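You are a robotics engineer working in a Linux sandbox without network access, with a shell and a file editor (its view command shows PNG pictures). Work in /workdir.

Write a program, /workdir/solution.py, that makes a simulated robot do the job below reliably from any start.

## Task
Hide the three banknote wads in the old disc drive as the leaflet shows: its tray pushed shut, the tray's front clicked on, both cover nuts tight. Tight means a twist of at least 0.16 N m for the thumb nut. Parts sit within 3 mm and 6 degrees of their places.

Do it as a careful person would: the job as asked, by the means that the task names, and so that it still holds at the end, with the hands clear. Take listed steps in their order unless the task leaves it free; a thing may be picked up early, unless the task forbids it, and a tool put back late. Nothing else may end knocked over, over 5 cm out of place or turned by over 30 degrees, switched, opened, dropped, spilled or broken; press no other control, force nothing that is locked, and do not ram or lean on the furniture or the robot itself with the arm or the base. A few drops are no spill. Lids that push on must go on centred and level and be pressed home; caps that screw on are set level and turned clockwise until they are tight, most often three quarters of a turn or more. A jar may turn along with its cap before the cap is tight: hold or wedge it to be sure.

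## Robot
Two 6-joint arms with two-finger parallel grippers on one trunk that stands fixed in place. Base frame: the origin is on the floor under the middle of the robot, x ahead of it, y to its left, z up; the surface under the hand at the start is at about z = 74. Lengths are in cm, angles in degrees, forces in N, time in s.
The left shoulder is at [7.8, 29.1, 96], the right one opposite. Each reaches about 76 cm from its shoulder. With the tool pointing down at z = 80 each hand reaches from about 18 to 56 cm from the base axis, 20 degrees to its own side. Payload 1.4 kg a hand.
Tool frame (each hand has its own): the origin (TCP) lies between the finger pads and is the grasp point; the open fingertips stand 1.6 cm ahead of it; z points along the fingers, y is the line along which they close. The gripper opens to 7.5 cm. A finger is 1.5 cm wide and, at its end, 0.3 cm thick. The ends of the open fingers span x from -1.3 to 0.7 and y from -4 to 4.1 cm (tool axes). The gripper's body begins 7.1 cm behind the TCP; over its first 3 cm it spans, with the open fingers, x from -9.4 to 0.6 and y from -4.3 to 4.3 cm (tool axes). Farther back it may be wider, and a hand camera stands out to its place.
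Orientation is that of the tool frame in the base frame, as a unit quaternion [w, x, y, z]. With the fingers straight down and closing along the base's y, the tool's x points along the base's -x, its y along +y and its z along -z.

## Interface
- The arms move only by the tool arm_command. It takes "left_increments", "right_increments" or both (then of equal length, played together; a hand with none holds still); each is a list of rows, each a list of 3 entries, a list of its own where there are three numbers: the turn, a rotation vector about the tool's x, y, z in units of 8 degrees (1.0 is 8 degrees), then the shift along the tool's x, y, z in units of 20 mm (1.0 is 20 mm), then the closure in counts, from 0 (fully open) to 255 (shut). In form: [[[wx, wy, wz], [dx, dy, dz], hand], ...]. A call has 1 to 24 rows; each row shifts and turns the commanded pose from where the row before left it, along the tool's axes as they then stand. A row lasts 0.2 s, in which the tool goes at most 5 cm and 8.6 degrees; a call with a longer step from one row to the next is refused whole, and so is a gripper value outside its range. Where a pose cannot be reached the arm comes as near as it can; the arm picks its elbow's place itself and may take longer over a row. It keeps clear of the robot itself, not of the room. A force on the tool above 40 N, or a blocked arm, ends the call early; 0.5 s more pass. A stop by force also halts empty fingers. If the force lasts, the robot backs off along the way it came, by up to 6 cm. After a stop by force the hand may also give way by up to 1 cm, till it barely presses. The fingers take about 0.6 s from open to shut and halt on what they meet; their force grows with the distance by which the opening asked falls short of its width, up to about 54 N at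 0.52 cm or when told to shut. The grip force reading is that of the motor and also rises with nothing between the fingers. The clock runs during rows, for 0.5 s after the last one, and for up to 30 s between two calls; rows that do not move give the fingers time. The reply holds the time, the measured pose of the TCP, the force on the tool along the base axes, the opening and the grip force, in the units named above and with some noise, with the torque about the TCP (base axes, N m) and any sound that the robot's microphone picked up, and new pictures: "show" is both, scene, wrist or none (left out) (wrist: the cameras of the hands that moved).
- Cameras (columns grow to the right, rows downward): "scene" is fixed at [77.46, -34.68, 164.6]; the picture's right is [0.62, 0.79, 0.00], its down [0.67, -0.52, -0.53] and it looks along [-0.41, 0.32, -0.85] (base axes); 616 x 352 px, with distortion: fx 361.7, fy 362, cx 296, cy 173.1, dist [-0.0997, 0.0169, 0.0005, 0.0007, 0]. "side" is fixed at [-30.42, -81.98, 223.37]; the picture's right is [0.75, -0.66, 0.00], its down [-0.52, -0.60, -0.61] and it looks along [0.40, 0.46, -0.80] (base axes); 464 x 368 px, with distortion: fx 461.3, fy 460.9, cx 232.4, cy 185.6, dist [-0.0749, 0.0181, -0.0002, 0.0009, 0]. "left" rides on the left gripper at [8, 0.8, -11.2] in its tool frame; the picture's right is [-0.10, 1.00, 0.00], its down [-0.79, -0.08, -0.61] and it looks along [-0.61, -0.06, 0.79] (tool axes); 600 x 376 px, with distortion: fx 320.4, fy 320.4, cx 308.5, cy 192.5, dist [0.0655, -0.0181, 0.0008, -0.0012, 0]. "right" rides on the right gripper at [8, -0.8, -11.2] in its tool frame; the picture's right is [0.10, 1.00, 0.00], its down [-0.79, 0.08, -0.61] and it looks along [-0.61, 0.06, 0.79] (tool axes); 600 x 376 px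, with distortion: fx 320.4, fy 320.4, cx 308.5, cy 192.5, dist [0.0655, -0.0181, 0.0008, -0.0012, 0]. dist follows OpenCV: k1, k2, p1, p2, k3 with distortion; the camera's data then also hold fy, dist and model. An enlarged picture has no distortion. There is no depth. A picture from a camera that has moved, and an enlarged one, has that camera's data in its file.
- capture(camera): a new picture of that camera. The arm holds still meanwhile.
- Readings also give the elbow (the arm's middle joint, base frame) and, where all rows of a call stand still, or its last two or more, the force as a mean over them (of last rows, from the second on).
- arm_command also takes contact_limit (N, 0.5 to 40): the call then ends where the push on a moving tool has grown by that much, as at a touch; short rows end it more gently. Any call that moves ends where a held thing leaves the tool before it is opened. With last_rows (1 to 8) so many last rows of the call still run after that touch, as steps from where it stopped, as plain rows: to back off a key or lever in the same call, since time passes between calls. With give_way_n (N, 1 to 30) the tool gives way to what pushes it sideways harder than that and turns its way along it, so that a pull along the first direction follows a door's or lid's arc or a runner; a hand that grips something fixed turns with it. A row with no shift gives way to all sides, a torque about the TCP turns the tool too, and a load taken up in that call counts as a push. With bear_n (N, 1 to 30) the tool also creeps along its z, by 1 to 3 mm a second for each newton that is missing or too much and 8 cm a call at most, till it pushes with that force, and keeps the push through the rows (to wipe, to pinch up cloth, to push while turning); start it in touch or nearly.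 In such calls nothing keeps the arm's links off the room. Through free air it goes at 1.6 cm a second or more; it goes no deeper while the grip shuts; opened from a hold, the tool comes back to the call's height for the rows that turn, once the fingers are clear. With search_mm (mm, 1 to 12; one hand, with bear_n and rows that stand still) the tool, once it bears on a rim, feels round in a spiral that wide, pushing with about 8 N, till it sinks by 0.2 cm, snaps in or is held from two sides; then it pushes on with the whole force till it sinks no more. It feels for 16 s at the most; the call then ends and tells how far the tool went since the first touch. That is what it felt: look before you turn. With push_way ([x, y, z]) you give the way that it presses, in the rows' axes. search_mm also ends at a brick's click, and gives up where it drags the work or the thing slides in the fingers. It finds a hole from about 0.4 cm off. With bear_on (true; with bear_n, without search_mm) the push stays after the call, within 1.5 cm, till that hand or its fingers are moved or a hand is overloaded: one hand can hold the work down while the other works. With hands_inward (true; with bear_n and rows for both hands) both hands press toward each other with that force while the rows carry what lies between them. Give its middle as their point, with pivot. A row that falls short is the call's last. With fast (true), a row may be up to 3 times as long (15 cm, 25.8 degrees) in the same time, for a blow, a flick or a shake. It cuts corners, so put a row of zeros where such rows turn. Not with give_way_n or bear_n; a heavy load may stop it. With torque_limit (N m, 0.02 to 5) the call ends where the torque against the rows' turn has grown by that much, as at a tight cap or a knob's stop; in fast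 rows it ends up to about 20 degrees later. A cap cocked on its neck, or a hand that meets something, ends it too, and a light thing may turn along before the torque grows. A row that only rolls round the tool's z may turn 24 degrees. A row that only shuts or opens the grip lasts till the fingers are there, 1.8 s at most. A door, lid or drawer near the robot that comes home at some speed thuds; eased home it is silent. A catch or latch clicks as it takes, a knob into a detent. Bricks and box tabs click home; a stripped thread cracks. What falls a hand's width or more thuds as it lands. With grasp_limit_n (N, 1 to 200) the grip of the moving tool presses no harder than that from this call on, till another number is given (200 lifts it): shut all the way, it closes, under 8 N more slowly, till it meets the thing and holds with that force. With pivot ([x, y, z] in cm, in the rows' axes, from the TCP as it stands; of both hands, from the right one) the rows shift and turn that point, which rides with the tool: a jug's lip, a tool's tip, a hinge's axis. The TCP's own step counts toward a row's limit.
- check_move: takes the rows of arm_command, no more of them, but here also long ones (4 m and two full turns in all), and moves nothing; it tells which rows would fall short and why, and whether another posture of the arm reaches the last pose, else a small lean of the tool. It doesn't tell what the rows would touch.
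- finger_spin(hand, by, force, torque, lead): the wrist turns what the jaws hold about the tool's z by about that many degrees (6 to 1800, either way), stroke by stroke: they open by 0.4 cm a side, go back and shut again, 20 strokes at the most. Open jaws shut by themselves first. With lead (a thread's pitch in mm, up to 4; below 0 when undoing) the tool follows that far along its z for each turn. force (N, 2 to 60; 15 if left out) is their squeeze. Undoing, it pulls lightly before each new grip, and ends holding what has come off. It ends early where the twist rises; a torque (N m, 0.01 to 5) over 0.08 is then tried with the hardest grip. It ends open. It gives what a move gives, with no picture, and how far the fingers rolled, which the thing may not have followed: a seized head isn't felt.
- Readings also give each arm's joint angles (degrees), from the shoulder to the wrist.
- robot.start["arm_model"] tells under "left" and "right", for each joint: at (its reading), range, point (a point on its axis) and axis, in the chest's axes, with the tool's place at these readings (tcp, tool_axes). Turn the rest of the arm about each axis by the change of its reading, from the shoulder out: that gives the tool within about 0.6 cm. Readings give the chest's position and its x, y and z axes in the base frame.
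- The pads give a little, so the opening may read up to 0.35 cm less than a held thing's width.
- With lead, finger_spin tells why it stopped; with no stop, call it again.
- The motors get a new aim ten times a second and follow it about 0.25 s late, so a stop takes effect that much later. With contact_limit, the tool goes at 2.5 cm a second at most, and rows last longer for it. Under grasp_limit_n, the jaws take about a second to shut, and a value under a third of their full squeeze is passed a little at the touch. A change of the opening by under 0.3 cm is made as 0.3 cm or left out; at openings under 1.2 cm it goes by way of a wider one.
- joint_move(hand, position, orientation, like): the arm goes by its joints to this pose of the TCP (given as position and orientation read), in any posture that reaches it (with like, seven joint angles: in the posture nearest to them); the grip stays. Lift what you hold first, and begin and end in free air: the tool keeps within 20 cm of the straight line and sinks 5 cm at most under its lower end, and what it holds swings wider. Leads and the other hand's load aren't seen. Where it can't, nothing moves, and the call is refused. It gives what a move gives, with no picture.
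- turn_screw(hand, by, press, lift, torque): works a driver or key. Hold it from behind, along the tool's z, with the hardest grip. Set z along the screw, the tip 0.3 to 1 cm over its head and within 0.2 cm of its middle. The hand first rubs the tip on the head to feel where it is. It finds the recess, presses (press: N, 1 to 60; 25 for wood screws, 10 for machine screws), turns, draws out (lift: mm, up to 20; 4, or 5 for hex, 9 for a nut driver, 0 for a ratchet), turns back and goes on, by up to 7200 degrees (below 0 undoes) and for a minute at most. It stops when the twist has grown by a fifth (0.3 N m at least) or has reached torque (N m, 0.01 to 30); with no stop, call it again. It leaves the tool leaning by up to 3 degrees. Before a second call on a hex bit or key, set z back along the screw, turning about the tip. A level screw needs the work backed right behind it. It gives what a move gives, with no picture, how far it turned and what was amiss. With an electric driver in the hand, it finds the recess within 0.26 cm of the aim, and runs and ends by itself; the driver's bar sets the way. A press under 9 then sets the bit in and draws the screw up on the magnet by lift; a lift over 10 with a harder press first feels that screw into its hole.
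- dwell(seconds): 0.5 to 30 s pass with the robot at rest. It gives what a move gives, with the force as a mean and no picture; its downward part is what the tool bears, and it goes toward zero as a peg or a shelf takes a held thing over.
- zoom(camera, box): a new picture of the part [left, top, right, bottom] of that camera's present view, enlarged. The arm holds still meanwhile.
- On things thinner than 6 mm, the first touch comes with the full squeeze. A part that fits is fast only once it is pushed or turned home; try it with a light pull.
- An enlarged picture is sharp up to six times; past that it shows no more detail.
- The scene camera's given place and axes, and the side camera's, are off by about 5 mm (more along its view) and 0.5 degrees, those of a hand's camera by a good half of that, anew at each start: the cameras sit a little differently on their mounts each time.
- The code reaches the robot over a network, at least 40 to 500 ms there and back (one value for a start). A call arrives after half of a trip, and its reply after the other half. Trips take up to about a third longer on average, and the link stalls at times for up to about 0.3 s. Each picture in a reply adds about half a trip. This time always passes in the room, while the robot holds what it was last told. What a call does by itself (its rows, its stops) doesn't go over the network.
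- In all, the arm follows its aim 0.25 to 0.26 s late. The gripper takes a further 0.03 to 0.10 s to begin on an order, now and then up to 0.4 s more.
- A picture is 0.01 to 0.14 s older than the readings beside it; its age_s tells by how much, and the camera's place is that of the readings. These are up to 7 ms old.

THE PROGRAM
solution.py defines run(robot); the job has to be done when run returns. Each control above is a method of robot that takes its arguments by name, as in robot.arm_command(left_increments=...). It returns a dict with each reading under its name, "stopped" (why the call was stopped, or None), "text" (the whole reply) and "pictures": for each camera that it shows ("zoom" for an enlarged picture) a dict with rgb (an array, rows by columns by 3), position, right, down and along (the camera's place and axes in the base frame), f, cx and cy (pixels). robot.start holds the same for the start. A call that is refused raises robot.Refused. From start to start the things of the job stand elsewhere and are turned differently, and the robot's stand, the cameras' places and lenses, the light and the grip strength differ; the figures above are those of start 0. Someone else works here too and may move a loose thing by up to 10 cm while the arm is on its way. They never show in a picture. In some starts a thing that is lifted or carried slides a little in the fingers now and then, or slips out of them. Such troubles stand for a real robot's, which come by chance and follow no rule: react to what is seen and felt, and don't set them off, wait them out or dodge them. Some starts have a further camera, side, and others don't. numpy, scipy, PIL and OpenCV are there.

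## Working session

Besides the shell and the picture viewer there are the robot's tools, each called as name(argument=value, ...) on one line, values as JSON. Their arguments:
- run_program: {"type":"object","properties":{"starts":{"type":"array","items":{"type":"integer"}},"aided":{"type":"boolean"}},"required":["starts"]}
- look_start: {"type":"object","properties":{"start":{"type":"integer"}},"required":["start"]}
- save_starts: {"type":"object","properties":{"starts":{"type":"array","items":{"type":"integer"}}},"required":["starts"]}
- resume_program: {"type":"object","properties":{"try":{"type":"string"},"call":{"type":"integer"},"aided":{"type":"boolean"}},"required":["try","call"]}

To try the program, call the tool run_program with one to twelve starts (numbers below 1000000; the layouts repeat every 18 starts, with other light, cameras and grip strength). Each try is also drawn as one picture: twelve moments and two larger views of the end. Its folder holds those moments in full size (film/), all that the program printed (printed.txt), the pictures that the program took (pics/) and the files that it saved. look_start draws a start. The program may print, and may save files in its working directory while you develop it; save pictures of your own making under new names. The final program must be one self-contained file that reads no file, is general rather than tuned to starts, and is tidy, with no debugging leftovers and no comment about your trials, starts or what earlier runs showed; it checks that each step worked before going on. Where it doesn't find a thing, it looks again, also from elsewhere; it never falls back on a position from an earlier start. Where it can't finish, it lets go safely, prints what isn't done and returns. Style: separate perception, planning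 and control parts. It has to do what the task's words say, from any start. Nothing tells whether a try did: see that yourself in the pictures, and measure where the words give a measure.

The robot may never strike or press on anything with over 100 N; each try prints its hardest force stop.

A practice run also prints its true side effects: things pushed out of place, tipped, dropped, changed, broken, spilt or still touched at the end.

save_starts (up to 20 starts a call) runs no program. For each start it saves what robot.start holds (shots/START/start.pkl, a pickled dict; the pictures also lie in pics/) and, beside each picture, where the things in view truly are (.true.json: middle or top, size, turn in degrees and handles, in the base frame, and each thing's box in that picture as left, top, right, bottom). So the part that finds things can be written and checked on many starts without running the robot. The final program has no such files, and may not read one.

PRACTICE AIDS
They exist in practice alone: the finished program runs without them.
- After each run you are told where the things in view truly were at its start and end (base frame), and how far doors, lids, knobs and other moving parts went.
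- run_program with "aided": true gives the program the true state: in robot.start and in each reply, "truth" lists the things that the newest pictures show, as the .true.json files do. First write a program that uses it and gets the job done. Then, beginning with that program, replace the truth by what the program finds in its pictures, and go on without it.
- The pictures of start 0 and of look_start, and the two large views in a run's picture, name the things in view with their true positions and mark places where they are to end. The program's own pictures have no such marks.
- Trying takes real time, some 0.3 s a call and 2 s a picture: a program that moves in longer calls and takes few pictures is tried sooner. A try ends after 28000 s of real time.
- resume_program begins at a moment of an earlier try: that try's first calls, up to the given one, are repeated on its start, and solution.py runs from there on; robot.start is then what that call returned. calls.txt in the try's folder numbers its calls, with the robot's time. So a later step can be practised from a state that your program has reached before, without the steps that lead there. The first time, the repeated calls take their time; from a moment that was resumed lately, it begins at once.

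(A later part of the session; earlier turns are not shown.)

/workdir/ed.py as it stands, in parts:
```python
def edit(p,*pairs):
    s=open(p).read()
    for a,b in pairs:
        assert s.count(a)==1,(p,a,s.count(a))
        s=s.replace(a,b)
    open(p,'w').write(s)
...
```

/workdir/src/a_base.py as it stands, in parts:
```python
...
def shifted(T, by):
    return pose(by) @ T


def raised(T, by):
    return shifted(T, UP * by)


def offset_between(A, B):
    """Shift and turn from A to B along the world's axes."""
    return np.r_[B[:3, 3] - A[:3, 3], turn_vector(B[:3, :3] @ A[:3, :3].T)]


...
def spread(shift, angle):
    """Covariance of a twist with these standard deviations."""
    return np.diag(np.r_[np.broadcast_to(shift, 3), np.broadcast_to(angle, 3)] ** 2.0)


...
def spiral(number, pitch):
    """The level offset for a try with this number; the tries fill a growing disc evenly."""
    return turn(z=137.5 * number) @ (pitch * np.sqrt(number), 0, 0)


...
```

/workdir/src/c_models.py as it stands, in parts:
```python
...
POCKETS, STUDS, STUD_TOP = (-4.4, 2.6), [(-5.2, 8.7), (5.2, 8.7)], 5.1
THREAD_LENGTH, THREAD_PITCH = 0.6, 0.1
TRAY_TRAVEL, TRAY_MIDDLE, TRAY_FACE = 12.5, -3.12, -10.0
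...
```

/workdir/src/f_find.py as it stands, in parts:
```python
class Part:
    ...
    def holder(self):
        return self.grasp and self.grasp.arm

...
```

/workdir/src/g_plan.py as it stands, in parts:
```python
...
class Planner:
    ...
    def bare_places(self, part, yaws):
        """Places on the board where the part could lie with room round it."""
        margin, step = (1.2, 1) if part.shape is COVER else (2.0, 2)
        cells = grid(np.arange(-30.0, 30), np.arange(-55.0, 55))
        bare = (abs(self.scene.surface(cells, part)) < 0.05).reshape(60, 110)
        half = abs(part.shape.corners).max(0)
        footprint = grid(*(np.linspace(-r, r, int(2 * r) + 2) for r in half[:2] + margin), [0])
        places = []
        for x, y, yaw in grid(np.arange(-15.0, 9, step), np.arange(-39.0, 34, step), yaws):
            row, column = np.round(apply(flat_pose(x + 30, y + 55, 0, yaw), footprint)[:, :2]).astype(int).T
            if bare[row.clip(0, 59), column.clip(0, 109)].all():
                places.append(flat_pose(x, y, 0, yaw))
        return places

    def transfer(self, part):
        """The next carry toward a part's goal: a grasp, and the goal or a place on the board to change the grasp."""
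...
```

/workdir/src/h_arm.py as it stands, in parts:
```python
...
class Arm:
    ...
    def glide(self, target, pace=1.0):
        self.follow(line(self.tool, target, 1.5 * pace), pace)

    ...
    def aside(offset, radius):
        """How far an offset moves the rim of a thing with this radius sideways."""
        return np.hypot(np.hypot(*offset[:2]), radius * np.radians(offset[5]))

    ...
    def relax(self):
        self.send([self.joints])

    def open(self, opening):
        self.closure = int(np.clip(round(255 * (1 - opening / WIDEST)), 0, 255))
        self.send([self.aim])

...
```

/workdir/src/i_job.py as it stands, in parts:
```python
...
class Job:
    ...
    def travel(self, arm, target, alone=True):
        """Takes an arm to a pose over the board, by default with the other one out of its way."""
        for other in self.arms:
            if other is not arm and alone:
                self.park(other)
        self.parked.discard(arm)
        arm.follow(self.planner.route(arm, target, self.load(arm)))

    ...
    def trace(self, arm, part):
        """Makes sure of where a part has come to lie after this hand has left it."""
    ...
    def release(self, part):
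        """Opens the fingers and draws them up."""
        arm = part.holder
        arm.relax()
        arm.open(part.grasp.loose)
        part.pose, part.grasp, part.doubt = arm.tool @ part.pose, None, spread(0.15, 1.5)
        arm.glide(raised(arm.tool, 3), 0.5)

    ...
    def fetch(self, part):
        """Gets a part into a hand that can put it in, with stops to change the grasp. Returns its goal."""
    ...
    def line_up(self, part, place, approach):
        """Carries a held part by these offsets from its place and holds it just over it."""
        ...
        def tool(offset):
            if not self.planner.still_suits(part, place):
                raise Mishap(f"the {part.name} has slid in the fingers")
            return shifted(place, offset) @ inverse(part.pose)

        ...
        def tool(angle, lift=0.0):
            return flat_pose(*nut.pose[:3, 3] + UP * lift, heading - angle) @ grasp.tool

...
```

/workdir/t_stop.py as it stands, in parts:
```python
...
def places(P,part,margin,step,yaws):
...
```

```bash
cd /workdir && sed -n 1,290p src/i_job.py
```

```text
# ======================================================================================================================
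# The job
# ======================================================================================================================

class Unfinished(Exception):
    """A step could not be done."""


class Job:
    PARKING = np.array([0.0, -20, 90, 78, 90, 0])
    BOARD_MIDDLE, BOARD_REACH = (-3.5, -3), (20, 42)

    def __init__(self, robot):
        pictures = robot.start["pictures"]
        self.robot, self.scene = robot, Scene(make_parts())
        self.fixed_cameras = [name for name in ("scene", "side") if name in pictures]
        self.world = self.find_board()
        if self.world is None:
            raise Unfinished("the drive is not found")
        self.arms = [Arm(robot, name, self.world) for name in ("left", "right")]
        self.eyes = {arm: Eye(arm, other, self.scene, pictures[arm.name]) for arm, other in (self.arms, self.arms[::-1])}
        self.planner = Planner(self.arms, self.scene)
        self.parked, self.lost = set(), False
        for arm, eye in self.eyes.items():
            eye.look(pictures[arm.name])

    def steps(self):
        first, second, card, slim, front, cover, near_nut, far_nut = self.scene.parts
        return [("finding the parts", self.survey),
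                ("first thick wad into its pocket", lambda: self.seat(first)),
                ("second thick wad into its pocket", lambda: self.seat(second)),
                ("circuit card onto its posts", lambda: self.seat(card)),
                ("tray pushed shut", self.shut_tray),
                ("slim wad into the tray", lambda: self.seat(slim)),
                ("tray front clicked on", lambda: self.click_on(front)),
                ("cover on", lambda: self.seat(cover)),
                ("first nut tight", lambda: self.screw_on(near_nut)),
                ("second nut tight", lambda: self.screw_on(far_nut))]

    def persist(self, step):
        """Does a step, taking it up again after each mishap."""
        for attempt in range(14):
            try:
                if attempt:
                    self.regroup()
                return step()
            except Mishap as mishap:
                print(f"Starting over: {mishap}")
        raise Unfinished("it went wrong again and again")

    def regroup(self):
        """Lifts the hands clear after a mishap and makes sure of where the board is."""
        for arm in self.arms:
            part = self.load(arm)
            if part and self.has_left(part):
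                arm.open(part.grasp.wide)
                part.pose, part.grasp, part.missed = arm.tool @ part.pose, None, True
            elif part is None and arm.closure == 255 and arm.opening > 0.5:
                arm.open(arm.opening + 1)
            if arm not in self.parked:
                arm.glide(raised(arm.tool, max(0.0, 11 - arm.tool[2, 3])))
        if self.lost:
            self.get_bearings()

    def find_board(self):
        """The world's pose in the base frame as the fixed cameras show it, or None."""
        fits = []
        for camera in self.fixed_cameras * 2:
            fits.append(locate_board(self.robot.capture(camera=camera)["pictures"][camera], self.scene))
            if fits[-1][1] > 0.45:
                break
        world, match = max(fits, key=lambda fit: fit[1])
        return world if match > 0.35 else None

    def get_bearings(self):
        """Finds the board anew, since it may have been pushed."""
        for arm in self.arms:
            self.park(arm)
        world = self.find_board()
        if world is None:
            world = self.world
        for arm in self.arms:
            arm.filter.follow_board(inverse(self.world) @ world, 0.8, 1.0)
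            self.eyes[arm].look(arm.picture())
        self.world, self.lost = world, False

    # Moving and looking

    def look(self, arm):
        part = self.load(arm)
        if part and self.has_left(part):
            raise Mishap(f"the {part.name} has left the fingers")
        if not self.eyes[arm].look(arm.picture()):
            self.lost = True
            raise Mishap("the drive is not seen where it should be")
        return self.eyes[arm].view

    def load(self, arm):
        return next((part for part in self.scene.parts if part.holder is arm), None)

    @staticmethod
    def has_left(part):
        return "left the tool" in (part.holder.reply["stopped"] or "") or part.holder.opening < part.grasp.width - 0.6

    def park(self, arm):
        if arm not in self.parked:
            arm.follow(self.planner.route(arm, arm.filter.tool(self.PARKING), self.load(arm)))
            self.parked.add(arm)

    def travel(self, arm, target, alone=True):
        """Takes an arm to a pose over the board, by default with the other one out of its way."""
        for other in self.arms:
            if other is not arm and alone:
                self.park(other)
        self.parked.discard(arm)
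        arm.follow(self.planner.route(arm, target, self.load(arm)))

    def view_from(self, points, eye, arms=None):
        """Looks at these points from eye with whichever hand suits. Returns the view, or None."""
        arm, tool = self.planner.viewpoint(points, np.array(eye, float), arms)
        if arm is None:
            return None
        self.travel(arm, tool, alone=arms is None)
        if arm.closure:
            arm.open(WIDEST)
        return self.look(arm)

    def view_round(self, x, y, distance, arms=None):
        """Looks at the board round a place."""
        for back in (0.4, 0.7, 1.0):
            eye = (x, y, 0) + unit(np.array([-back, 0, 1])) * distance
            view = self.view_from(grid((x - distance / 6, x + distance / 6), (y - distance / 2, y + distance / 2), [0]), eye, arms)
            if view is not None:
                return [view]
        return []

    def survey(self):
        first, second, card, slim, front, cover, *nuts = self.scene.parts
        views = [eye.view for eye in self.eyes.values() if eye.match >= 0.4]
        for x, last in ((-12, False), (2, False), (-9, True)):
            for arm, y in zip(self.arms, (19, -22)):
                views += self.view_round(x, y, 36, [arm])
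            for part in (cover, card, first, second, slim, front, *nuts):
                if part.pose is None:
                    find(views, part, self.scene, self.BOARD_MIDDLE, self.BOARD_REACH, wary=not last)
            views, missing = [], [part.name for part in self.scene.parts if part.pose is None]
            if not missing:
                break
        else:
            raise Unfinished("not found: " + ", ".join(missing))
        sort_wads(first, second, slim)
        self.scene.stands = [card.stand(), slim.stand()]

    def spot(self, arm, part):
        """Looks for a lying part where it should be, and then round about. Returns whether it was seen."""
        view = self.look(arm)
        if not part.seen:
            part.missed = not find([view], part, self.scene, part.pose[:2, 3], 12, 5.5)
        return part.seen

    def recover(self, part):
        """Looks round the place where a part last was, and then all over the board, from ever new places."""
        last = part.pose[:2, 3]
        for number in range(3):
            places = grid((-15, -9, -3, 3), (-26, -1, 24)) + spiral(number, 3)[:2]
            places = sorted(places, key=lambda place: np.linalg.norm(place - last))
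            views = []
            for (x, y), distance in zip([last, *places], [26] + [32] * len(places)):
                new = self.view_round(x, y, distance)
                if find(new, part, self.scene, (x, y), (14, 21), 5.5):
                    return
                views += new
            if part.shape is FRONT and find(views, part, self.scene, self.BOARD_MIDDLE, self.BOARD_REACH, 5.5, wary=False):
                return
        raise Unfinished(f"the {part.name} was lost from sight")

    def round_up_strays(self):
        """Searches for the waiting parts that have gone from where they lay. Returns whether there were any."""
        strays = [part for part in self.scene.lying()
                  if part.gone and not part.stayed and np.hypot(*(part.pose - part.goal)[:2, 3]) > 1]
        for part in strays:
            part.missed = True
            self.recover(part)
        return bool(strays)

    def trace(self, arm, part):
        """Makes sure of where a part has come to lie after this hand has left it."""
        self.look(arm)
        if not part.seen:
            self.view_round(*part.pose[:2, 3], 26)
        if not part.seen:
            part.missed = True
            self.recover(part)

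    # Picking and putting

    @staticmethod
    def grip(part, grasp, place):
        """Shuts the fingers on a part that is at this place. Returns whether they have it."""
        arm = grasp.arm
        in_hand = inverse(arm.tool) @ place
        arm.shut(part.squeeze)
        if not grasp.fits(arm.opening):
            arm.open(grasp.wide)
            return False
        part.pose = shifted(in_hand, (0, -(in_hand @ grasp.tool)[1, 3], 0))
        part.grasp, part.last_view, part.slid = grasp, None, False
        part.doubt = np.linalg.inv(np.linalg.inv(part.doubt) + np.linalg.inv(part.held_spread(0.3))) + spread(0.04, 0.8)
        return True

    def pick(self, part, grasp):
        """Takes hold of a part. Returns whether the hand has it.

        A part that was missed and then found in the same place is just hard to make out from here, and is taken on trust.
        """
        arm, planned = grasp.arm, part.body().corners()
        on_trust, part.stayed = part.stayed, False

        def still_there():
            if on_trust:
                self.look(arm)
            elif not self.spot(arm, part):
                return False
            if part.gone or self.round_up_strays():
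                return False
            shift = abs(part.body().corners() - planned).max()
            return shift < 0.4 or (shift < 1.5 and grasp.is_free(self.scene, part, part.pose, grasp.wide))

        self.travel(arm, raised(part.pose @ grasp.tool, 6))
        if arm.closure:
            arm.open(WIDEST)
        if not still_there():
            return False
        if not grasp.is_free(self.scene, part, raised(part.pose, 1), WIDEST):
            arm.open(grasp.wide)
        arm.glide(raised(part.pose @ grasp.tool, 2.0))
        if not still_there():
            return False
        arm.open(grasp.wide)
        arm.settle(raised(part.pose @ grasp.tool, 1.8), 0.15)
        arm.glide(raised(part.pose @ grasp.tool, 0.3), 0.5)
        if not still_there():
            return False
        arm.settle(part.pose @ grasp.tool, 0.09, 2.0)
        if not self.grip(part, grasp, part.pose):
            arm.barred.append(arm.joints)
            return False
        arm.glide(raised(arm.tool, 2.5), 0.5)
        self.look(arm)
        return True

    def release(self, part):
        """Opens the fingers and draws them up."""
        arm = part.holder
        arm.relax()
        arm.open(part.grasp.loose)
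        part.pose, part.grasp, part.doubt = arm.tool @ part.pose, None, spread(0.15, 1.5)
        arm.glide(raised(arm.tool, 3), 0.5)

    def set_down(self, part, place):
        """Lays a held part on the board."""
        arm = part.holder
        if place is None:
            raise Unfinished(f"there is no place to lay the {part.name} down")
        self.travel(arm, raised(place, 2) @ inverse(part.pose))
        self.look(arm)
        arm.settle(raised(place, 0.8) @ inverse(part.pose), 0.15, part.radius, 3)
        arm.lower(raised(place, -0.15 - 0.4 * part.slid) @ inverse(part.pose), 0, 0.5)
        self.release(part)
        self.spot(arm, part)

    def fetch(self, part):
        """Gets a part into a hand that can put it in, with stops to change the grasp. Returns its goal."""
        for _ in range(8):
            if part.holder:
                goal = self.planner.goal_in_hand(part)
                if goal is not None:
                    return goal
                self.set_down(part, self.planner.place_aside(part))
            if part.missed:
                self.recover(part)
            if part.shape is FRONT and not self.is_upright(part):
                self.turn_over(part)
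                continue
            grasp, place, final = self.planner.transfer(part)
            if grasp is None:
                raise Unfinished(f"no hand can bring the {part.name} to its place")
            if self.pick(part, grasp):
```

```bash
cd /workdir && sed -n 290,560p src/i_job.py; cat mk.sh build.sh; ls
```

```text
            if self.pick(part, grasp):
                if not final:
                    self.set_down(part, place)
                elif self.planner.still_suits(part, place):
                    return place
        raise Mishap(f"the {part.name} could not be picked up")

    def line_up(self, part, place, approach):
        """Carries a held part by these offsets from its place and holds it just over it."""
        arm = part.holder

        def tool(offset):
            if not self.planner.still_suits(part, place):
                raise Mishap(f"the {part.name} has slid in the fingers")
            return shifted(place, offset) @ inverse(part.pose)

        if len(approach) > 1:
            self.travel(arm, raised(tool(approach[0]), 1))
        for offset in approach:
            self.look(arm)
            arm.settle(tool(offset), 0.15, part.radius, 3)
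        for _ in range(3):
            self.look(arm)
            if arm.aside(offset_between(arm.tool, tool(approach[-1])), part.radius) < 0.07:
                break
            arm.settle(tool(approach[-1]), 0.06, part.radius)

    def insert(self, part, place, depth):
        """Lowers a held part into its place, if need be a few times. Returns whether it came within depth of it."""
        arm = part.holder
        for attempt in range(10):
            aim = shifted(place, spiral(attempt, 0.06))
            self.line_up(part, aim, part.approach[-1 if attempt else 0:])
            if arm.lower(raised(aim, -0.1) @ inverse(part.pose), part.radius) - 0.1 < depth:
                return True
            arm.glide(raised(arm.tool, 0.6), 0.5)
        return False

    @staticmethod
    def is_seated(part, within=0.28):
        if part.holder or part.missed or not part.seen:
            return False
        return abs(part.body().corners() - apply(part.goals(yaw_of(part.pose))[0], part.shape.corners)).max() < within

    def seat(self, part):
        for _ in range(5):
            place, arm = self.fetch(part), part.holder
            if self.insert(part, place, 0.33 if part.shape is COVER else 0.17):
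                self.release(part)
                self.trace(arm, part)
                if self.is_seated(part):
                    return
            else:
                self.set_down(part, self.planner.place_aside(part))
        raise Unfinished(f"the {part.name} does not sit in its place")

    # The tray and its front

    def shut_tray(self):
        for force in (6, 8, 12):
            start, end = (pose((0, y, 2.1)) for y in (-12.3 - self.scene.tray_out, -10.9))
            grasp = self.planner.poke([start, end], (0,))
            arm = grasp.arm
            self.travel(arm, raised(start, 5) @ grasp.tool)
            self.look(arm)
            arm.open(0)
            arm.glide(start @ grasp.tool)
            self.look(arm)
            left = arm.push(end @ grasp.tool, (0, 1, 0), force)
            arm.relax()
            self.scene.tray_out = max(0.0, left - 0.4)
            arm.glide(shifted(arm.tool, (0, -1.5, 0)))
            arm.glide(raised(arm.tool, 6))
            arm.open(WIDEST)
            self.scene.tray_out, match = find_tray(self.look(arm), self.scene)
            if match > 0.45 and self.scene.tray_out < 0.2:
                return
        raise Unfinished("the tray does not stay shut")

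    def inspect(self, front):
        """Looks at the front from its sides to tell which way up it lies."""
        across, fits = turn(z=wrap(yaw_of(front.pose), 180)) @ (-1, 0, 0), []
        for side in (0.8, -0.8, 1.2, -1.2):
            view = self.view_from(front.body().corners(), front.pose[:3, 3] + unit(across * side + UP) * 22)
            if view is not None:
                front.pose = fit_lengthwise(view, front, self.scene, front.pose).pose
                fits.append(fit_any_way_up(view, front, self.scene, front.pose))
                evidence = np.sum([[body.evidence for body in row] for row in fits], axis=0)
                if np.diff(np.sort(evidence))[-1] > 10 and len(fits) > 1:
                    break
        best = max((row[evidence.argmax()] for row in fits), key=lambda body: body.evidence, default=None)
        if best is None or best.match < 0.55:
            front.missed = True
            raise Mishap("the tray front is not seen where it was")
        front.pose, front.seen, front.inspected = best.pose, True, True
        front.doubt = front.lying_spread(front.pose, 0.25, 0.05, 0.2, 1.5)

    def is_upright(self, front):
        if not front.inspected:
            self.inspect(front)
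        return front.rest_at(front.pose) is UPRIGHT

    def turn_over(self, front):
        """Picks the lying front up and passes it to the other hand, which holds it a quarter turn further round."""
        give, take, place = self.planner.turn_over(front)
        if give is None:
            raise Unfinished("the hands cannot stand the tray front up")
        if not self.pick(front, give) or take is None:
            return
        self.travel(give.arm, place @ inverse(front.pose))
        self.look(give.arm)
        place, arm = give.arm.tool @ front.pose, take.arm
        self.travel(arm, place @ take.tool @ pose((0, 0, -10)), alone=False)
        try:
            arm.open(take.wide + 1)
            for back in (5, 2.2):
                self.look(arm)
                arm.glide(place @ take.tool @ pose((0, 0, -back)))
                place = find_in_air(self.look(arm), front, self.scene, place)
            arm.glide(place @ take.tool, 0.5)
            arm.settle(place @ take.tool, 0.12, 2, 4)
            front.doubt = spread(0.2, 1.5)
            self.grip(front, take, place)
        finally:
            spare = give if front.grasp is take else take
            spare.arm.open(spare.wide + 1)
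            spare.arm.glide(spare.arm.tool @ pose((0, 0, -10)), 0.7)
            self.park(spare.arm)
        self.look(front.holder)

    def set_on_pins(self, front):
        place, arm = self.fetch(front), front.holder
        arm.snapped = False
        if self.insert(front, raised(place, 0.35), 0.15):
            self.release(front)
            self.trace(arm, front)
        else:
            self.set_down(front, self.planner.place_aside(front))

    def press_home(self, front):
        top = raised(pose(front.goal[:3, 3]), 0.76)
        grasp = self.planner.poke([top], (0,))
        arm = grasp.arm
        self.travel(arm, raised(top, 2.5) @ grasp.tool)
        arm.open(0)
        self.look(arm)
        arm.settle(raised(top, 1.0) @ grasp.tool, 0.1, 1)
        arm.push(raised(top, -1) @ grasp.tool, -UP, 33, 0.2)
        arm.relax()
        arm.glide(raised(arm.tool, 4))
        arm.open(WIDEST)
        front.doubt = spread(0.3, 2)
        self.trace(arm, front)

    def click_on(self, front):
        for _ in range(6):
            if not self.is_seated(front, 0.55):
                self.set_on_pins(front)
            elif any(arm.snapped for arm in self.arms):
                return
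            else:
                self.press_home(front)
        raise Unfinished("the tray front does not click on")

    # The nuts

    def try_thread(self, nut, place):
        """Sets the held nut on its stud and turns it a little. Returns whether the thread has taken it."""
        arm, grip = nut.holder, inverse(nut.pose)
        try:
            arm.lower(raised(place, THREAD_LENGTH - 0.1) @ grip, 0, 0.06)
            for angle in np.linspace(0, FIRST_TURN, 8):
                arm.bear(place @ flat_pose(0, 0, 0, angle) @ grip, 0.03, 3)
        except Mishap:
            if self.has_left(nut):
                raise
        return arm.is_tied()

    def start_thread(self, nut):
        for attempt in range(16):
            fresh, place = nut.holder is None, self.fetch(nut)
            place = shifted(place, spiral(attempt, 0.04))
            self.line_up(nut, place, nut.approach[0 if fresh else -1:])
            if self.try_thread(nut, place):
                self.release(nut)
                nut.pose = raised(nut.goal, THREAD_LENGTH)
                return
            if attempt % 4 == 3 or not nut.seen:
                self.set_down(nut, self.planner.place_aside(nut))
        raise Unfinished("the nut does not take its thread")

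    def run_down(self, nut):
        """Turns a nut down its stud, stroke by stroke, and tightens it with the hardest grip."""
        grasp, heading, span = self.planner.stroke(nut)
        if grasp is None:
            raise Unfinished("no hand can turn the nut")
        arm, snug = grasp.arm, False

        def tool(angle, lift=0.0):
            return flat_pose(*nut.pose[:3, 3] + UP * lift, heading - angle) @ grasp.tool

        self.travel(arm, tool(0, 2))
        arm.open(grasp.wide)
        self.look(arm)
        arm.settle(tool(0, 1.6), 0.15, 1, 3)
        arm.glide(tool(0), 0.5)
        for _ in range(int(2 * 360 * THREAD_LENGTH / THREAD_PITCH / span)):
            nut.doubt = nut.doubt + spread(0.05, 0.1)
            self.look(arm)
            arm.settle(tool(0), 0.12, 1, 4)
            arm.shut(60 if snug else 30)
            if not grasp.fits(arm.opening):
                nut.missed = True
                raise Mishap("the nut is not between the fingers")
            tight = snug and arm.wring(nut.pose[:3, 3], TIGHT + 0.2) > TIGHT + 0.11
            snug = not snug and arm.turn_against([tool(angle, -0.15) for angle in np.linspace(0, span, 24)[1:]], 0.15)
            turned = offset_between(arm.tool, tool(0))[5]
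            arm.relax()
            arm.open(grasp.wide)
            if tight:
                return arm.glide(raised(arm.tool, 3), 0.5)
            nut.pose = raised(nut.pose, -THREAD_PITCH * turned / 360)
            arm.follow([tool(angle) for angle in np.linspace(turned, 0, int(abs(turned) / 6.5) + 2)[1:]])
        raise Unfinished("the nut does not come tight")

    def screw_on(self, nut):
        if nut.missed:
            self.recover(nut)
        if nut.holder or np.hypot(*(nut.pose - nut.goal)[:2, 3]) > 0.6:
            self.start_thread(nut)
        self.run_down(nut)

    def clear_hands(self):
        for arm in self.arms:
            part = self.load(arm)
            if part:
                self.set_down(part, self.planner.place_aside(part))
        for arm in self.arms:
            self.park(arm)


def run(robot):
    try:
        job = Job(robot)
    except Unfinished as trouble:
        print(f"Stopped: {trouble}. Nothing is done.")
        return
    steps_left = job.steps()
    try:
        while steps_left:
            job.persist(steps_left[0][1])
            steps_left.pop(0)
    except (Unfinished, robot.Refused) as trouble:
        print(f"Stopped: {trouble}. Not done: " + "; ".join(name for name, _ in steps_left))
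    try:
        job.persist(job.clear_hands)
    except (Unfinished, robot.Refused) as trouble:
        print(f"The hands are not clear: {trouble}")
#!/bin/bash
# mk.sh [-r run_dir step] ['python text'] : debug build, optionally resuming at a step of an earlier run
cd /workdir; : > v/extra.py
if [ "$1" = -r ]; then python3 - $2 $3 <<'PY'
import pickle,sys,base64
S=pickle.load(open(f'runs/{sys.argv[1]}/rec.pkl','rb'))['check'][int(sys.argv[2])]
open('v/extra.py','w').write('\nRESUME = %r\n'%base64.b64encode(pickle.dumps(S)));print('resume at call',S['n'])
PY
shift 3; fi
echo "$1" >> v/extra.py
./build.sh $EXP v/extra.py exp/debug.py
#!/bin/bash
# build.sh [experiment files]: solution.py = src + extra files
cd /workdir && cat src/*.py "$@" > solution.py && python3 -c "import ast;ast.parse(open('solution.py').read())" && wc -l solution.py
P.json
an1.py
an10.py
an2.py
an3.py
an4.py
an5.py
an6.py
an7.py
an8.py
an9.py
an_drift.py
build.sh
bundle.py
calib1.py
calib2.py
calib3.py
calib4.py
cams.pkl
ck.py
dev.py
ed.py
exp
fake.py
fric.npy
lib0.py
mk.sh
mont.py
objs.pkl
old
orth.py
path.py
pics
plot.py
pmodel.py
r.sh
replay.py
runs
shots
show.py
sim1.py
sim2.py
solution.py
src
start0
startviews.pkl
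t_board.py
t_body.py
t_body2.py
t_cover.py
t_cover2.py
t_dbg.py
t_dbg2.py
t_drops.py
t_dropstat.py
t_edge.py
t_evid.py
t_find.py
t_front.py
t_gain.py
t_gone.py
t_hold.py
t_ins.py
t_lag.py
t_lag2.py
t_mount.py
t_nut.py
t_park.py
t_plan.py
t_push.py
t_refind.py
t_reg.py
t_still.py
t_stop.py
t_stop2.py
t_thread.py
t_tr.py
v
vw.py
```

```bash
cd /workdir; cat bundle.py; cat show.py; cat t_ins.py; cat exp/debug.py
```

```text
# bundle.py: refines the dimensions of the fixed shapes from recorded looks
from dev import *
import dev,os,collections
def collect():
    rng=np.random.default_rng(0);out=[]
    for run in sorted(glob.glob('runs/03[368]_*/rec.pkl')+glob.glob('runs/04*/rec.pkl')):
        R=pickle.load(open(run,'rb'));last={}
        for L in R['log']:
            if not L['ok'] or L['k']<0 or 'pictures' not in R['calls'][L['k']][2] or L['arm'] not in R['calls'][L['k']][2]['pictures']: continue
            T=L['carrier']
            if any(np.linalg.norm(T[:3,3]-U[:3,3])<4 for U in last.get(L['arm'],[])[-6:]): continue
            last.setdefault(L['arm'],[]).append(T)
            if abs(T[1,3])>22 and T[2,3]<12 and rng.random()<.75: continue
            if 0.15<L['tray']<12.4: continue
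            out.append(dict(run=run[5:-8],n=L['n'],pic=R['calls'][L['k']][2]['pictures'][L['arm']],carrier=T,mount=L['mount'],opening=L['opening'],notes=L['notes'],tray=0 if L['tray']<1 else 12.5))
        print(run,len(out),flush=True)
    pickle.dump(out,open('v/looks.pkl','wb'))
if __name__=='__main__': collect()
# show.py run [call numbers of looks...] : overlay sheet v/a.png
from dev import *
import argparse
ap=argparse.ArgumentParser();ap.add_argument('run');ap.add_argument('n',nargs='*',type=int);ap.add_argument('-s',type=float,default=1);ap.add_argument('-c',type=int,default=3);ap.add_argument('-b',nargs=4,type=int);ap.add_argument('-p',action='store_true')
A=ap.parse_args()
R=pickle.load(open(f'runs/{A.run}/rec.pkl','rb'));ims=[];names=[];P=make_parts()
for L in R['log']:
    if L['n'] not in A.n: continue
    pic=(R['calls'][L['k']][2] if L['k']>=0 else R['start'])['pictures'][L['arm']]
    v=View(pic,L['carrier'],L['mount']);v.hide_gripper(L['opening']);S=Scene([]);S.tray_out=L['tray']
    im=overlay(v,[] if A.p else S.fixed()+[Body(P[i].shape,T,held=h) for i,T,h,m,s in L['notes']],s=A.s,mask=not A.p)
    if A.b: b=(np.array(A.b)*A.s).astype(int);im=im[b[1]:b[3],b[0]:b[2]]
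    ims.append(im);names.append(L['n'])
sheet(ims,min(A.c,len(ims)),names=names)
import re,glob,sys
for f in sorted(glob.glob('runs/*/log.txt')):
    L=open(f).read().split('\n')
    out=[];cur=None;grasp=''
    for l in L:
        m=re.search(r'pick (cover|circuit card|thick wad|slim wad|tray front) <(.*?)>',l)
        if m: grasp=m.group(2)
        m=re.search(r'\d+\s+insert (cover|circuit card|thick wad|slim wad|tray front) ',l)
        if m: cur=[m.group(1),grasp,[]]
        if cur:
            m=re.search(r'line_up .*?\[(\S+) (\S+) ',l)
            if m: aim=(float(m.group(1)),float(m.group(2)))
            m=re.search(r'lower .*-> (\S+) \((\d+)\) \[(.*)\]',l)
            if m:
                o=[float(x) for x in m.group(3).split()]
                cur[2].append('(%.2f,%.2f|%.2f,%.2f)%s'%(*aim,aim[0]-o[0],aim[1]-o[1],m.group(1)))
            if re.search(r'insert  ->',l):
                out.append(cur);cur=None
    if cur: out.append(cur)
    for o in out:
        if o[0]==sys.argv[1]: print(f.split('/')[1],o[1],' '.join(o[2]))


import pickle as _pickle, traceback as _tb, base64 as _b64, time as _time
np.set_printoptions(suppress=True, precision=2, linewidth=200)
LOG, _D = [], {'depth': 0, 'rec': None, 'job': None, 'base': 0, 'check': {}}
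class _Recorder:
    def __init__(self, robot): self._r = robot; self.start = robot.start; self.Refused = robot.Refused; self.calls = []
    def __getattr__(self, name):
        def call(**kw):
            r = getattr(self._r, name)(**kw); self.calls.append((name, kw, r))
            if r.get('stopped'): _say('STOPPED', r['stopped'])
            if r.get('heard'): _say('SOUND', r.get('heard')); _print(_n(), r.get('heard'))
            if 'out of reach' in r['text']: _say('SHORT', [l for l in r['text'].split('\n') if 'out of reach' in l])
            return r
        return call
def _n(): return _D['base'] + len(_D['rec'].calls)
_LOGF = open('log.txt', 'w'); _print = print
def print(*a):
    _print(*a, file=_LOGF); _LOGF.flush()
    if not str(a[0]).startswith('====='): _print(_n(), *[str(x)[-700:] for x in a])
def _say(*a): _print('%4d' % _n(), '  ' * _D['depth'], *a, file=_LOGF)
def _fmt(x):
    if isinstance(x, Part): return x.name
    if isinstance(x, Arm): return x.name
    if isinstance(x, Grasp): return f'<{x.arm.name} p{x.pitch} h{yaw_of(x.tool):.0f} w{x.width}>'
    if isinstance(x, np.ndarray) and x.shape == (4, 4): return f'[{x[0,3]:.2f} {x[1,3]:.2f} {x[2,3]:.2f} y{yaw_of(x):.1f} t{tilt_of(x):.1f}]'
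    if isinstance(x, (float, np.floating)): return f'{x:.2f}'
    if isinstance(x, (tuple, list)): return '(' + ' '.join(map(_fmt, x[:6 if len(x) < 9 else 1])) + ')'
    if isinstance(x, np.ndarray) and x.size > 12: return '..'
    if isinstance(x, np.ndarray): return str(x).replace('\n', '')
    if isinstance(x, (View, Scene)): return type(x).__name__
    return str(x)
def _trace(cls, name, before=True, extra=None):
    f = getattr(cls, name, None) if cls else globals().get(name)
    if f is None: return
    def g(*a, **k):
        args = ' '.join(_fmt(x) for x in (a[1:] if cls else a)); n0 = _n()
        if before: _say(name, args)
        _D['depth'] += 1
        try: r = f(*a, **k)
        finally: _D['depth'] -= 1
        if not before or r is not None: _say(name, '' if before else args, '->', _fmt(r), f'({_n() - n0})', extra(*a) if extra else '')
        return r
    if cls: setattr(cls, name, g)
    else: globals()[name] = g
for _name in [k for k, v in vars(Job).items() if callable(v) and not isinstance(v, staticmethod) and k not in ('__init__', 'steps', 'look', 'load', 'travel', 'park', 'spot', 'persist', 'view_round')]: _trace(Job, _name)
_off = lambda arm, T, *a: offset_between(arm.tool, T)
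for _name in ('settle', 'lower', 'push'): _trace(Arm, _name, False, _off)
_trace(Arm, 'is_tied', False); _trace(Arm, 'wring', False, lambda arm, p, *a: 'twist %.2f' % arm.twist_about(p)); _trace(Arm, 'turn_against', False, lambda arm, *a: 'twist %.2f' % arm.twist_about(apply(arm.tool, PAD_MIDDLE)))
_trace(Arm, 'shut', False, lambda arm, *a: (arm.opening, arm.reply[arm.name + '_grip_force']))
_trace(Planner, 'transfer', False); _trace(Planner, 'turn_over', False); _trace(Planner, 'place_aside', False); _trace(Planner, 'stroke', False); _trace(None, 'find', False, lambda v, p, *a: (_fmt(p.pose), p.tone)); _trace(None, 'find_tray', False); _trace(None, 'find_in_air', False)
_look = Eye.look
_note = Eye._note
def _note2(self, part, body):
    _note(self, part, body)
    if body.seen: _D['notes'].append((self.scene.parts.index(part), body.pose, body.held, body.match, body.seen))
Eye._note = _note2
def _look2(self, picture):
    _D['notes'] = []; before = self.arm.tool; ok = _look(self, picture); v = self.view
    txt = ' '.join(f"{self.scene.parts[i].name.split()[-1]}{'*' * h}:{m:.2f}/{s:.0f}" + (_fmt(v.carrier @ T if h else T) if h or self.scene.parts[i] is _D.get('part') else '') for i, T, h, m, s in _D['notes'])
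    _say('look', self.arm.name, f'{self.match:.2f}' + '' if ok else 'FAILED %.2f' % self.match, offset_between(before, v.carrier), txt)
    LOG.append(dict(n=_n(), k=len(_D['rec'].calls) - 1, arm=self.arm.name, carrier=v.carrier, mount=self.mount, opening=self.arm.opening, notes=_D['notes'], tray=self.scene.tray_out, ok=ok, joints=self.arm.joints, aim=self.arm.aim))
    return ok
Eye.look = _look2
_pick = Job.pick
def _pick2(self, part, *a): _D['part'] = part; return _pick(self, part, *a)
Job.pick = _pick2
_send = Arm.send
def _send2(self, aims, *a, **k):
    r = _send(self, aims, *a, **k); _D.setdefault('path', []).append((_n(), self.name, self.tool, self.joints, self.aim, self.opening)); return r
Arm.send = _send2
def _state(job):
    return dict(n=_n(), start=_D['start'], world=job.world, parked=[a.name for a in job.parked], tray=job.scene.tray_out, stands=[b.pose for b in job.scene.stands],
                arms=[dict(f=(a.filter.state, a.filter.doubt, a.filter.last), mount=job.eyes[a].mount, v={k: v for k, v in vars(a).items() if k not in ('robot', 'kinematics', 'filter', 'reply')}) for a in job.arms],
                parts=[{k: getattr(p, k) for k in ('pose', 'doubt', 'tone', 'seen', 'missed', 'inspected', 'stayed')} for p in job.scene.parts])
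_init, _steps = Job.__init__, Job.steps
def _init2(self, robot):
    S = globals().get('RESUME')
    if S is None:
        _D['start'] = {k: v for k, v in dict(robot.start).items() if k not in ('pictures', 'text', 'truth')}
        return _init(self, robot)
    S = _pickle.loads(_b64.b64decode(S)); _D['base'] = S['n']; robot.start = _D['start'] = S['start']; _D['skip'] = S['step']
    self.scene = Scene(make_parts()); self.world = S['world']; self.scene.tray_out = S['tray']; self.robot = robot
    self.arms = [Arm(robot, n, self.world) for n in ('left', 'right')]; self.eyes = {}
    for a, s in zip(self.arms, S['arms']):
        a.filter.state, a.filter.doubt, a.filter.last = s['f']; vars(a).update(s['v']); a.aim = a.aim - vars(a).pop('bias', 0)
        e = self.eyes[a] = Eye.__new__(Eye); e.other = self.arms[a is self.arms[0]]; e.arm, e.scene, e.mount, e.view, e.match = a, self.scene, s['mount'], None, 0.0
    for p, s in zip(self.scene.parts, S['parts']): vars(p).update(s)
    self.scene.stands = [Body(sh, T) for sh, T in zip((p.stand().shape for p in self.scene.parts[2:4]), S['stands'])] if S['stands'] else []
    self.lost = False; self.fixed_cameras = ['scene']; self.planner = Planner(self.arms, self.scene); self.parked = {a for a in self.arms if a.name in S['parked']}
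def _steps2(self):
    def wrapped(k, name, f):
        def g():
            _D['check'].setdefault(k, dict(_state(self), step=k)); print('=====', k, name, 'call', _n(), 'cpu %.0f' % _time.process_time()); f()
        return name, g
    return [wrapped(k, *s) for k, s in enumerate(_steps(self)) if _D.get('skip', 0) <= k <= globals().get('LAST', 99) and k not in globals().get('SKIP', ())]
Job.__init__, Job.steps = _init2, _steps2
_inner_run = run
def run(robot):
    rec = _D['rec'] = _Recorder(robot)
    try: _inner_run(rec)
    except Exception: print(_tb.format_exc())
    print('end', _n(), 'cpu %.0f' % _time.process_time())
    _pickle.dump(dict(start=dict(robot.start), calls=rec.calls, log=LOG, check=_D['check'], path=_D.get('path'), base=_D['base']), open('rec.pkl', 'wb'))
```

```bash
cd /workdir && cat dev.py ck.py replay.py ed.py r.sh; ls runs | tail -40; du -sh runs v; df -h . | tail -1; free -m
```

```text
import glob,pickle,time,json,sys
for _f in sorted(glob.glob('/workdir/src/*.py')): exec(compile(open(_f).read(),_f,'exec'))
from vw import sheet,bright
np.set_printoptions(suppress=True,precision=2,linewidth=220)
def start(s): return pickle.load(open(f'/workdir/shots/{s}/start.pkl','rb'))
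def read_pose(r,h):
    q=r[h+'_orientation'];return pose(r[h+'_position'],Rotation.from_quat([*q[1:],q[0]]).as_matrix())
def overlay(view,bodies,others=(),s=1,mask=True):
    im=(255*(np.clip(view.rgb,0,255)/255)**.6)
    if mask: im[view.usable==0]*=np.array([1,.8,.8])
    im=cv2.resize(im.astype(np.uint8),None,fx=s,fy=s,interpolation=cv2.INTER_CUBIC)
    scene=[b for b in (*bodies,*others) if b.shape is not None]
    for b in bodies:
        e=b.edges(view,scene)
        px,n,w=e.in_picture(view);t,_,f=e.search(view,1.5)
        for a,b_,c,ww in zip(px,t,f,w):
            ok=c>.3*ww and np.linalg.norm(a-b_)<1.2
            cv2.circle(im,tuple(np.round(((a+.5)*s-.5)*8).astype(int)),7,(0,255,0) if ok else (255,0,0),-1,cv2.LINE_AA,3)
    return im
def truth(s):
    T={}
    for f in glob.glob(f'/workdir/shots/{s}/pics/*.true.json'):
        for t in json.load(open(f))['things']: T[(t['name'],tuple(t['centre']))]=t
    return list(T.values())
from dev import *
def load(run,step):
    R=pickle.load(open(f'runs/{run}/rec.pkl','rb'));S=R['check'][step]
    class Rb: pass
    r=Rb();r.start=S['start'];scene=Scene(make_parts());scene.tray_out=S['tray']
    arms=[Arm(r,n,S['world']) for n in ('left','right')]
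    for a,s in zip(arms,S['arms']): a.filter.state,a.filter.doubt,a.filter.last=s['f'];vars(a).update(s['v'])
    for p,s in zip(scene.parts,S['parts']): vars(p).update(s)
    scene.stands=[Body(p.stand().shape,T) for p,T in zip(scene.parts[2:4],S['stands'])]
    return R,scene,arms,Planner(arms,scene)
f=lambda T:f'[{T[0,3]:.2f} {T[1,3]:.2f} {T[2,3]:.2f} y{yaw_of(T):.1f} t{tilt_of(T):.1f}]'
# replay.py: feeds a run's recorded replies to the current src; snapshots(run, calls) gives deep copies of the job just before the looks at these calls
from dev import *
import copy, dev
class Done(Exception): pass
_names={id(v):k for k,v in vars(dev).items() if isinstance(v,Shape)}
Shape.__reduce_ex__=lambda s,p:_names[id(s)] if id(s) in _names else object.__reduce_ex__(s,p)
_rests={k:getattr(dev,k) for k in ('UPRIGHT','UPSIDE_DOWN','FACE_UP','FACE_DOWN')}
class Replay:
    Refused=KeyError
    def __init__(s,R): s.start=R['start'];s.calls=R['calls'];s.n=0
    def __getattr__(s,name):
        if name.startswith('__'): raise AttributeError(name)
        def call(**kw):
            if s.n>=len(s.calls): raise Done
            nm,k,r=s.calls[s.n]
            if nm!=name and name=='capture': return s.start
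            assert nm==name and k.get('show')==kw.get('show'),('diverged',s.n,nm,name)
            s.n+=1;return r
        return call
    def __deepcopy__(s,memo): return None
def snapshots(run,ns):
    R=pickle.load(open(f'runs/{run}/rec.pkl','rb'));rb=Replay(R);out={};look=Eye.look
    def hook(self,picture):
        if rb.n in ns: out[rb.n]=(copy.deepcopy(self),picture)
        if rb.n>=max(ns): raise Done
        return look(self,picture)
    Eye.look=hook
    try:
        job=Job(rb)
        for name,step in job.steps(): job.persist(step)
    except Done: pass
    finally: Eye.look=look
    return out
f=lambda T:f'[{T[0,3]:.2f} {T[1,3]:.2f} {T[2,3]:.2f} y{yaw_of(T):.1f} t{tilt_of(T):.1f}]'
if __name__=='__main__':
    pickle.dump(snapshots(sys.argv[1],list(map(int,sys.argv[2:]))),open(f'v/snap_{sys.argv[1]}.pkl','wb'))
def edit(p,*pairs):
    s=open(p).read()
    for a,b in pairs:
        assert s.count(a)==1,(p,a,s.count(a))
        s=s.replace(a,b)
    open(p,'w').write(s)
def cut(p,a,b,new):
    s=open(p).read();assert s.count(a)==1,(p,a,s.count(a));i=s.index(a);j=s.index(b,i+1) if b else len(s)
    open(p,'w').write(s[:i]+new+s[j:])
#!/bin/bash
# r.sh script args : run a scratch script with /workdir on the path
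cd /workdir; export OMP_NUM_THREADS=1; PYTHONPATH=/workdir:$PYTHONPATH exec python3 "$@"
033_start59
033_start60
033_start61
033_start62
033_start63
033_start65
033_start68
033_start69
033_start70
033_start71
034_start5
035_start59
036_start76
036_start77
036_start78
036_start79
036_start82
036_start89
037_start76
038_start72
038_start73
038_start74
038_start75
038_start82
038_start83
038_start85
038_start86
039_start83
040_start100
040_start101
040_start90
040_start91
040_start92
040_start93
040_start94
040_start95
040_start96
040_start97
040_start98
040_start99
9.4G	runs
822M	v
/dev/vda        252G   12G   70G  15% /
               total        used        free      shared  buff/cache   available
Mem:            3984         367        3614          13         239        3616
Swap:              0           0           0
```

```bash
cd /workdir && cat > v/e1.py <<'EOF'
from ed import *
edit('src/i_job.py',
('''        arm = part.holder
        arm.relax()
        arm.open(part.grasp.loose)
        part.pose, part.grasp, part.doubt = arm.tool @ part.pose, None, spread(0.15, 1.5)
        arm.glide(raised(arm.tool, 3), 0.5)
''','''        arm, tool = part.holder, part.holder.tool
        arm.open(part.grasp.loose)
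        part.pose, part.grasp, part.doubt = tool @ part.pose, None, spread(0.15, 1.5)
        arm.glide(raised(tool, 3), 0.5)
'''),
('''    def line_up(self, part, place, approach):
        """Carries a held part by these offsets from its place and holds it just over it."""
        arm = part.holder
''','''    def line_up(self, part, place):
        """Holds a part just over its place. Unless it is nearly there, it is brought in by its whole approach."""
        arm, approach = part.holder, part.approach[-1:]
'''),
('''        if len(approach) > 1:
            self.travel(arm, raised(tool(approach[0]), 1))
''','''        gap = offset_between(arm.tool @ part.pose, shifted(place, approach[0]))
        if np.hypot(arm.aside(gap, part.radius), gap[2]) > 1.3:
            approach = part.approach
            self.travel(arm, raised(tool(approach[0]), 1))
'''),
('''            self.line_up(part, aim, part.approach[-1 if attempt else 0:])
''','''            self.line_up(part, aim)
'''),
('''            fresh, place = nut.holder is None, self.fetch(nut)
            place = shifted(place, spiral(attempt, 0.04))
            self.line_up(nut, place, nut.approach[0 if fresh else -1:])
''','''            place = shifted(self.fetch(nut), spiral(attempt, 0.04))
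            self.line_up(nut, place)
'''),
('''            self.release(front)
            self.trace(arm, front)
        else:
''','''            self.release(front)
            front.pose = raised(front.goal, CLICK_TRAVEL)
            self.trace(arm, front)
        else:
'''))
edit('src/c_models.py',('THREAD_LENGTH, THREAD_PITCH = 0.6, 0.1','THREAD_LENGTH, THREAD_PITCH, CLICK_TRAVEL = 0.6, 0.1, 0.21'))
edit('src/g_plan.py',
('''        """Places on the board where the part could lie with room round it."""''','''        """Some hundreds of places, all over the board, where the part could lie with room round it."""'''),
('''        return places

    def transfer''','''        return [places[k] for k in np.random.default_rng(0).permutation(len(places))[:600]]

    def transfer'''))
EOF
./r.sh v/e1.py && grep -n "CLICK_TRAVEL" src/*.py && ./r.sh show.py 040_start94 105 109 128 205 -s 1.5 -c 2
```

```text
src/c_models.py:25:THREAD_LENGTH, THREAD_PITCH, CLICK_TRAVEL = 0.6, 0.1, 0.21
src/i_job.py:426:            front.pose = raised(front.goal, CLICK_TRAVEL)
```

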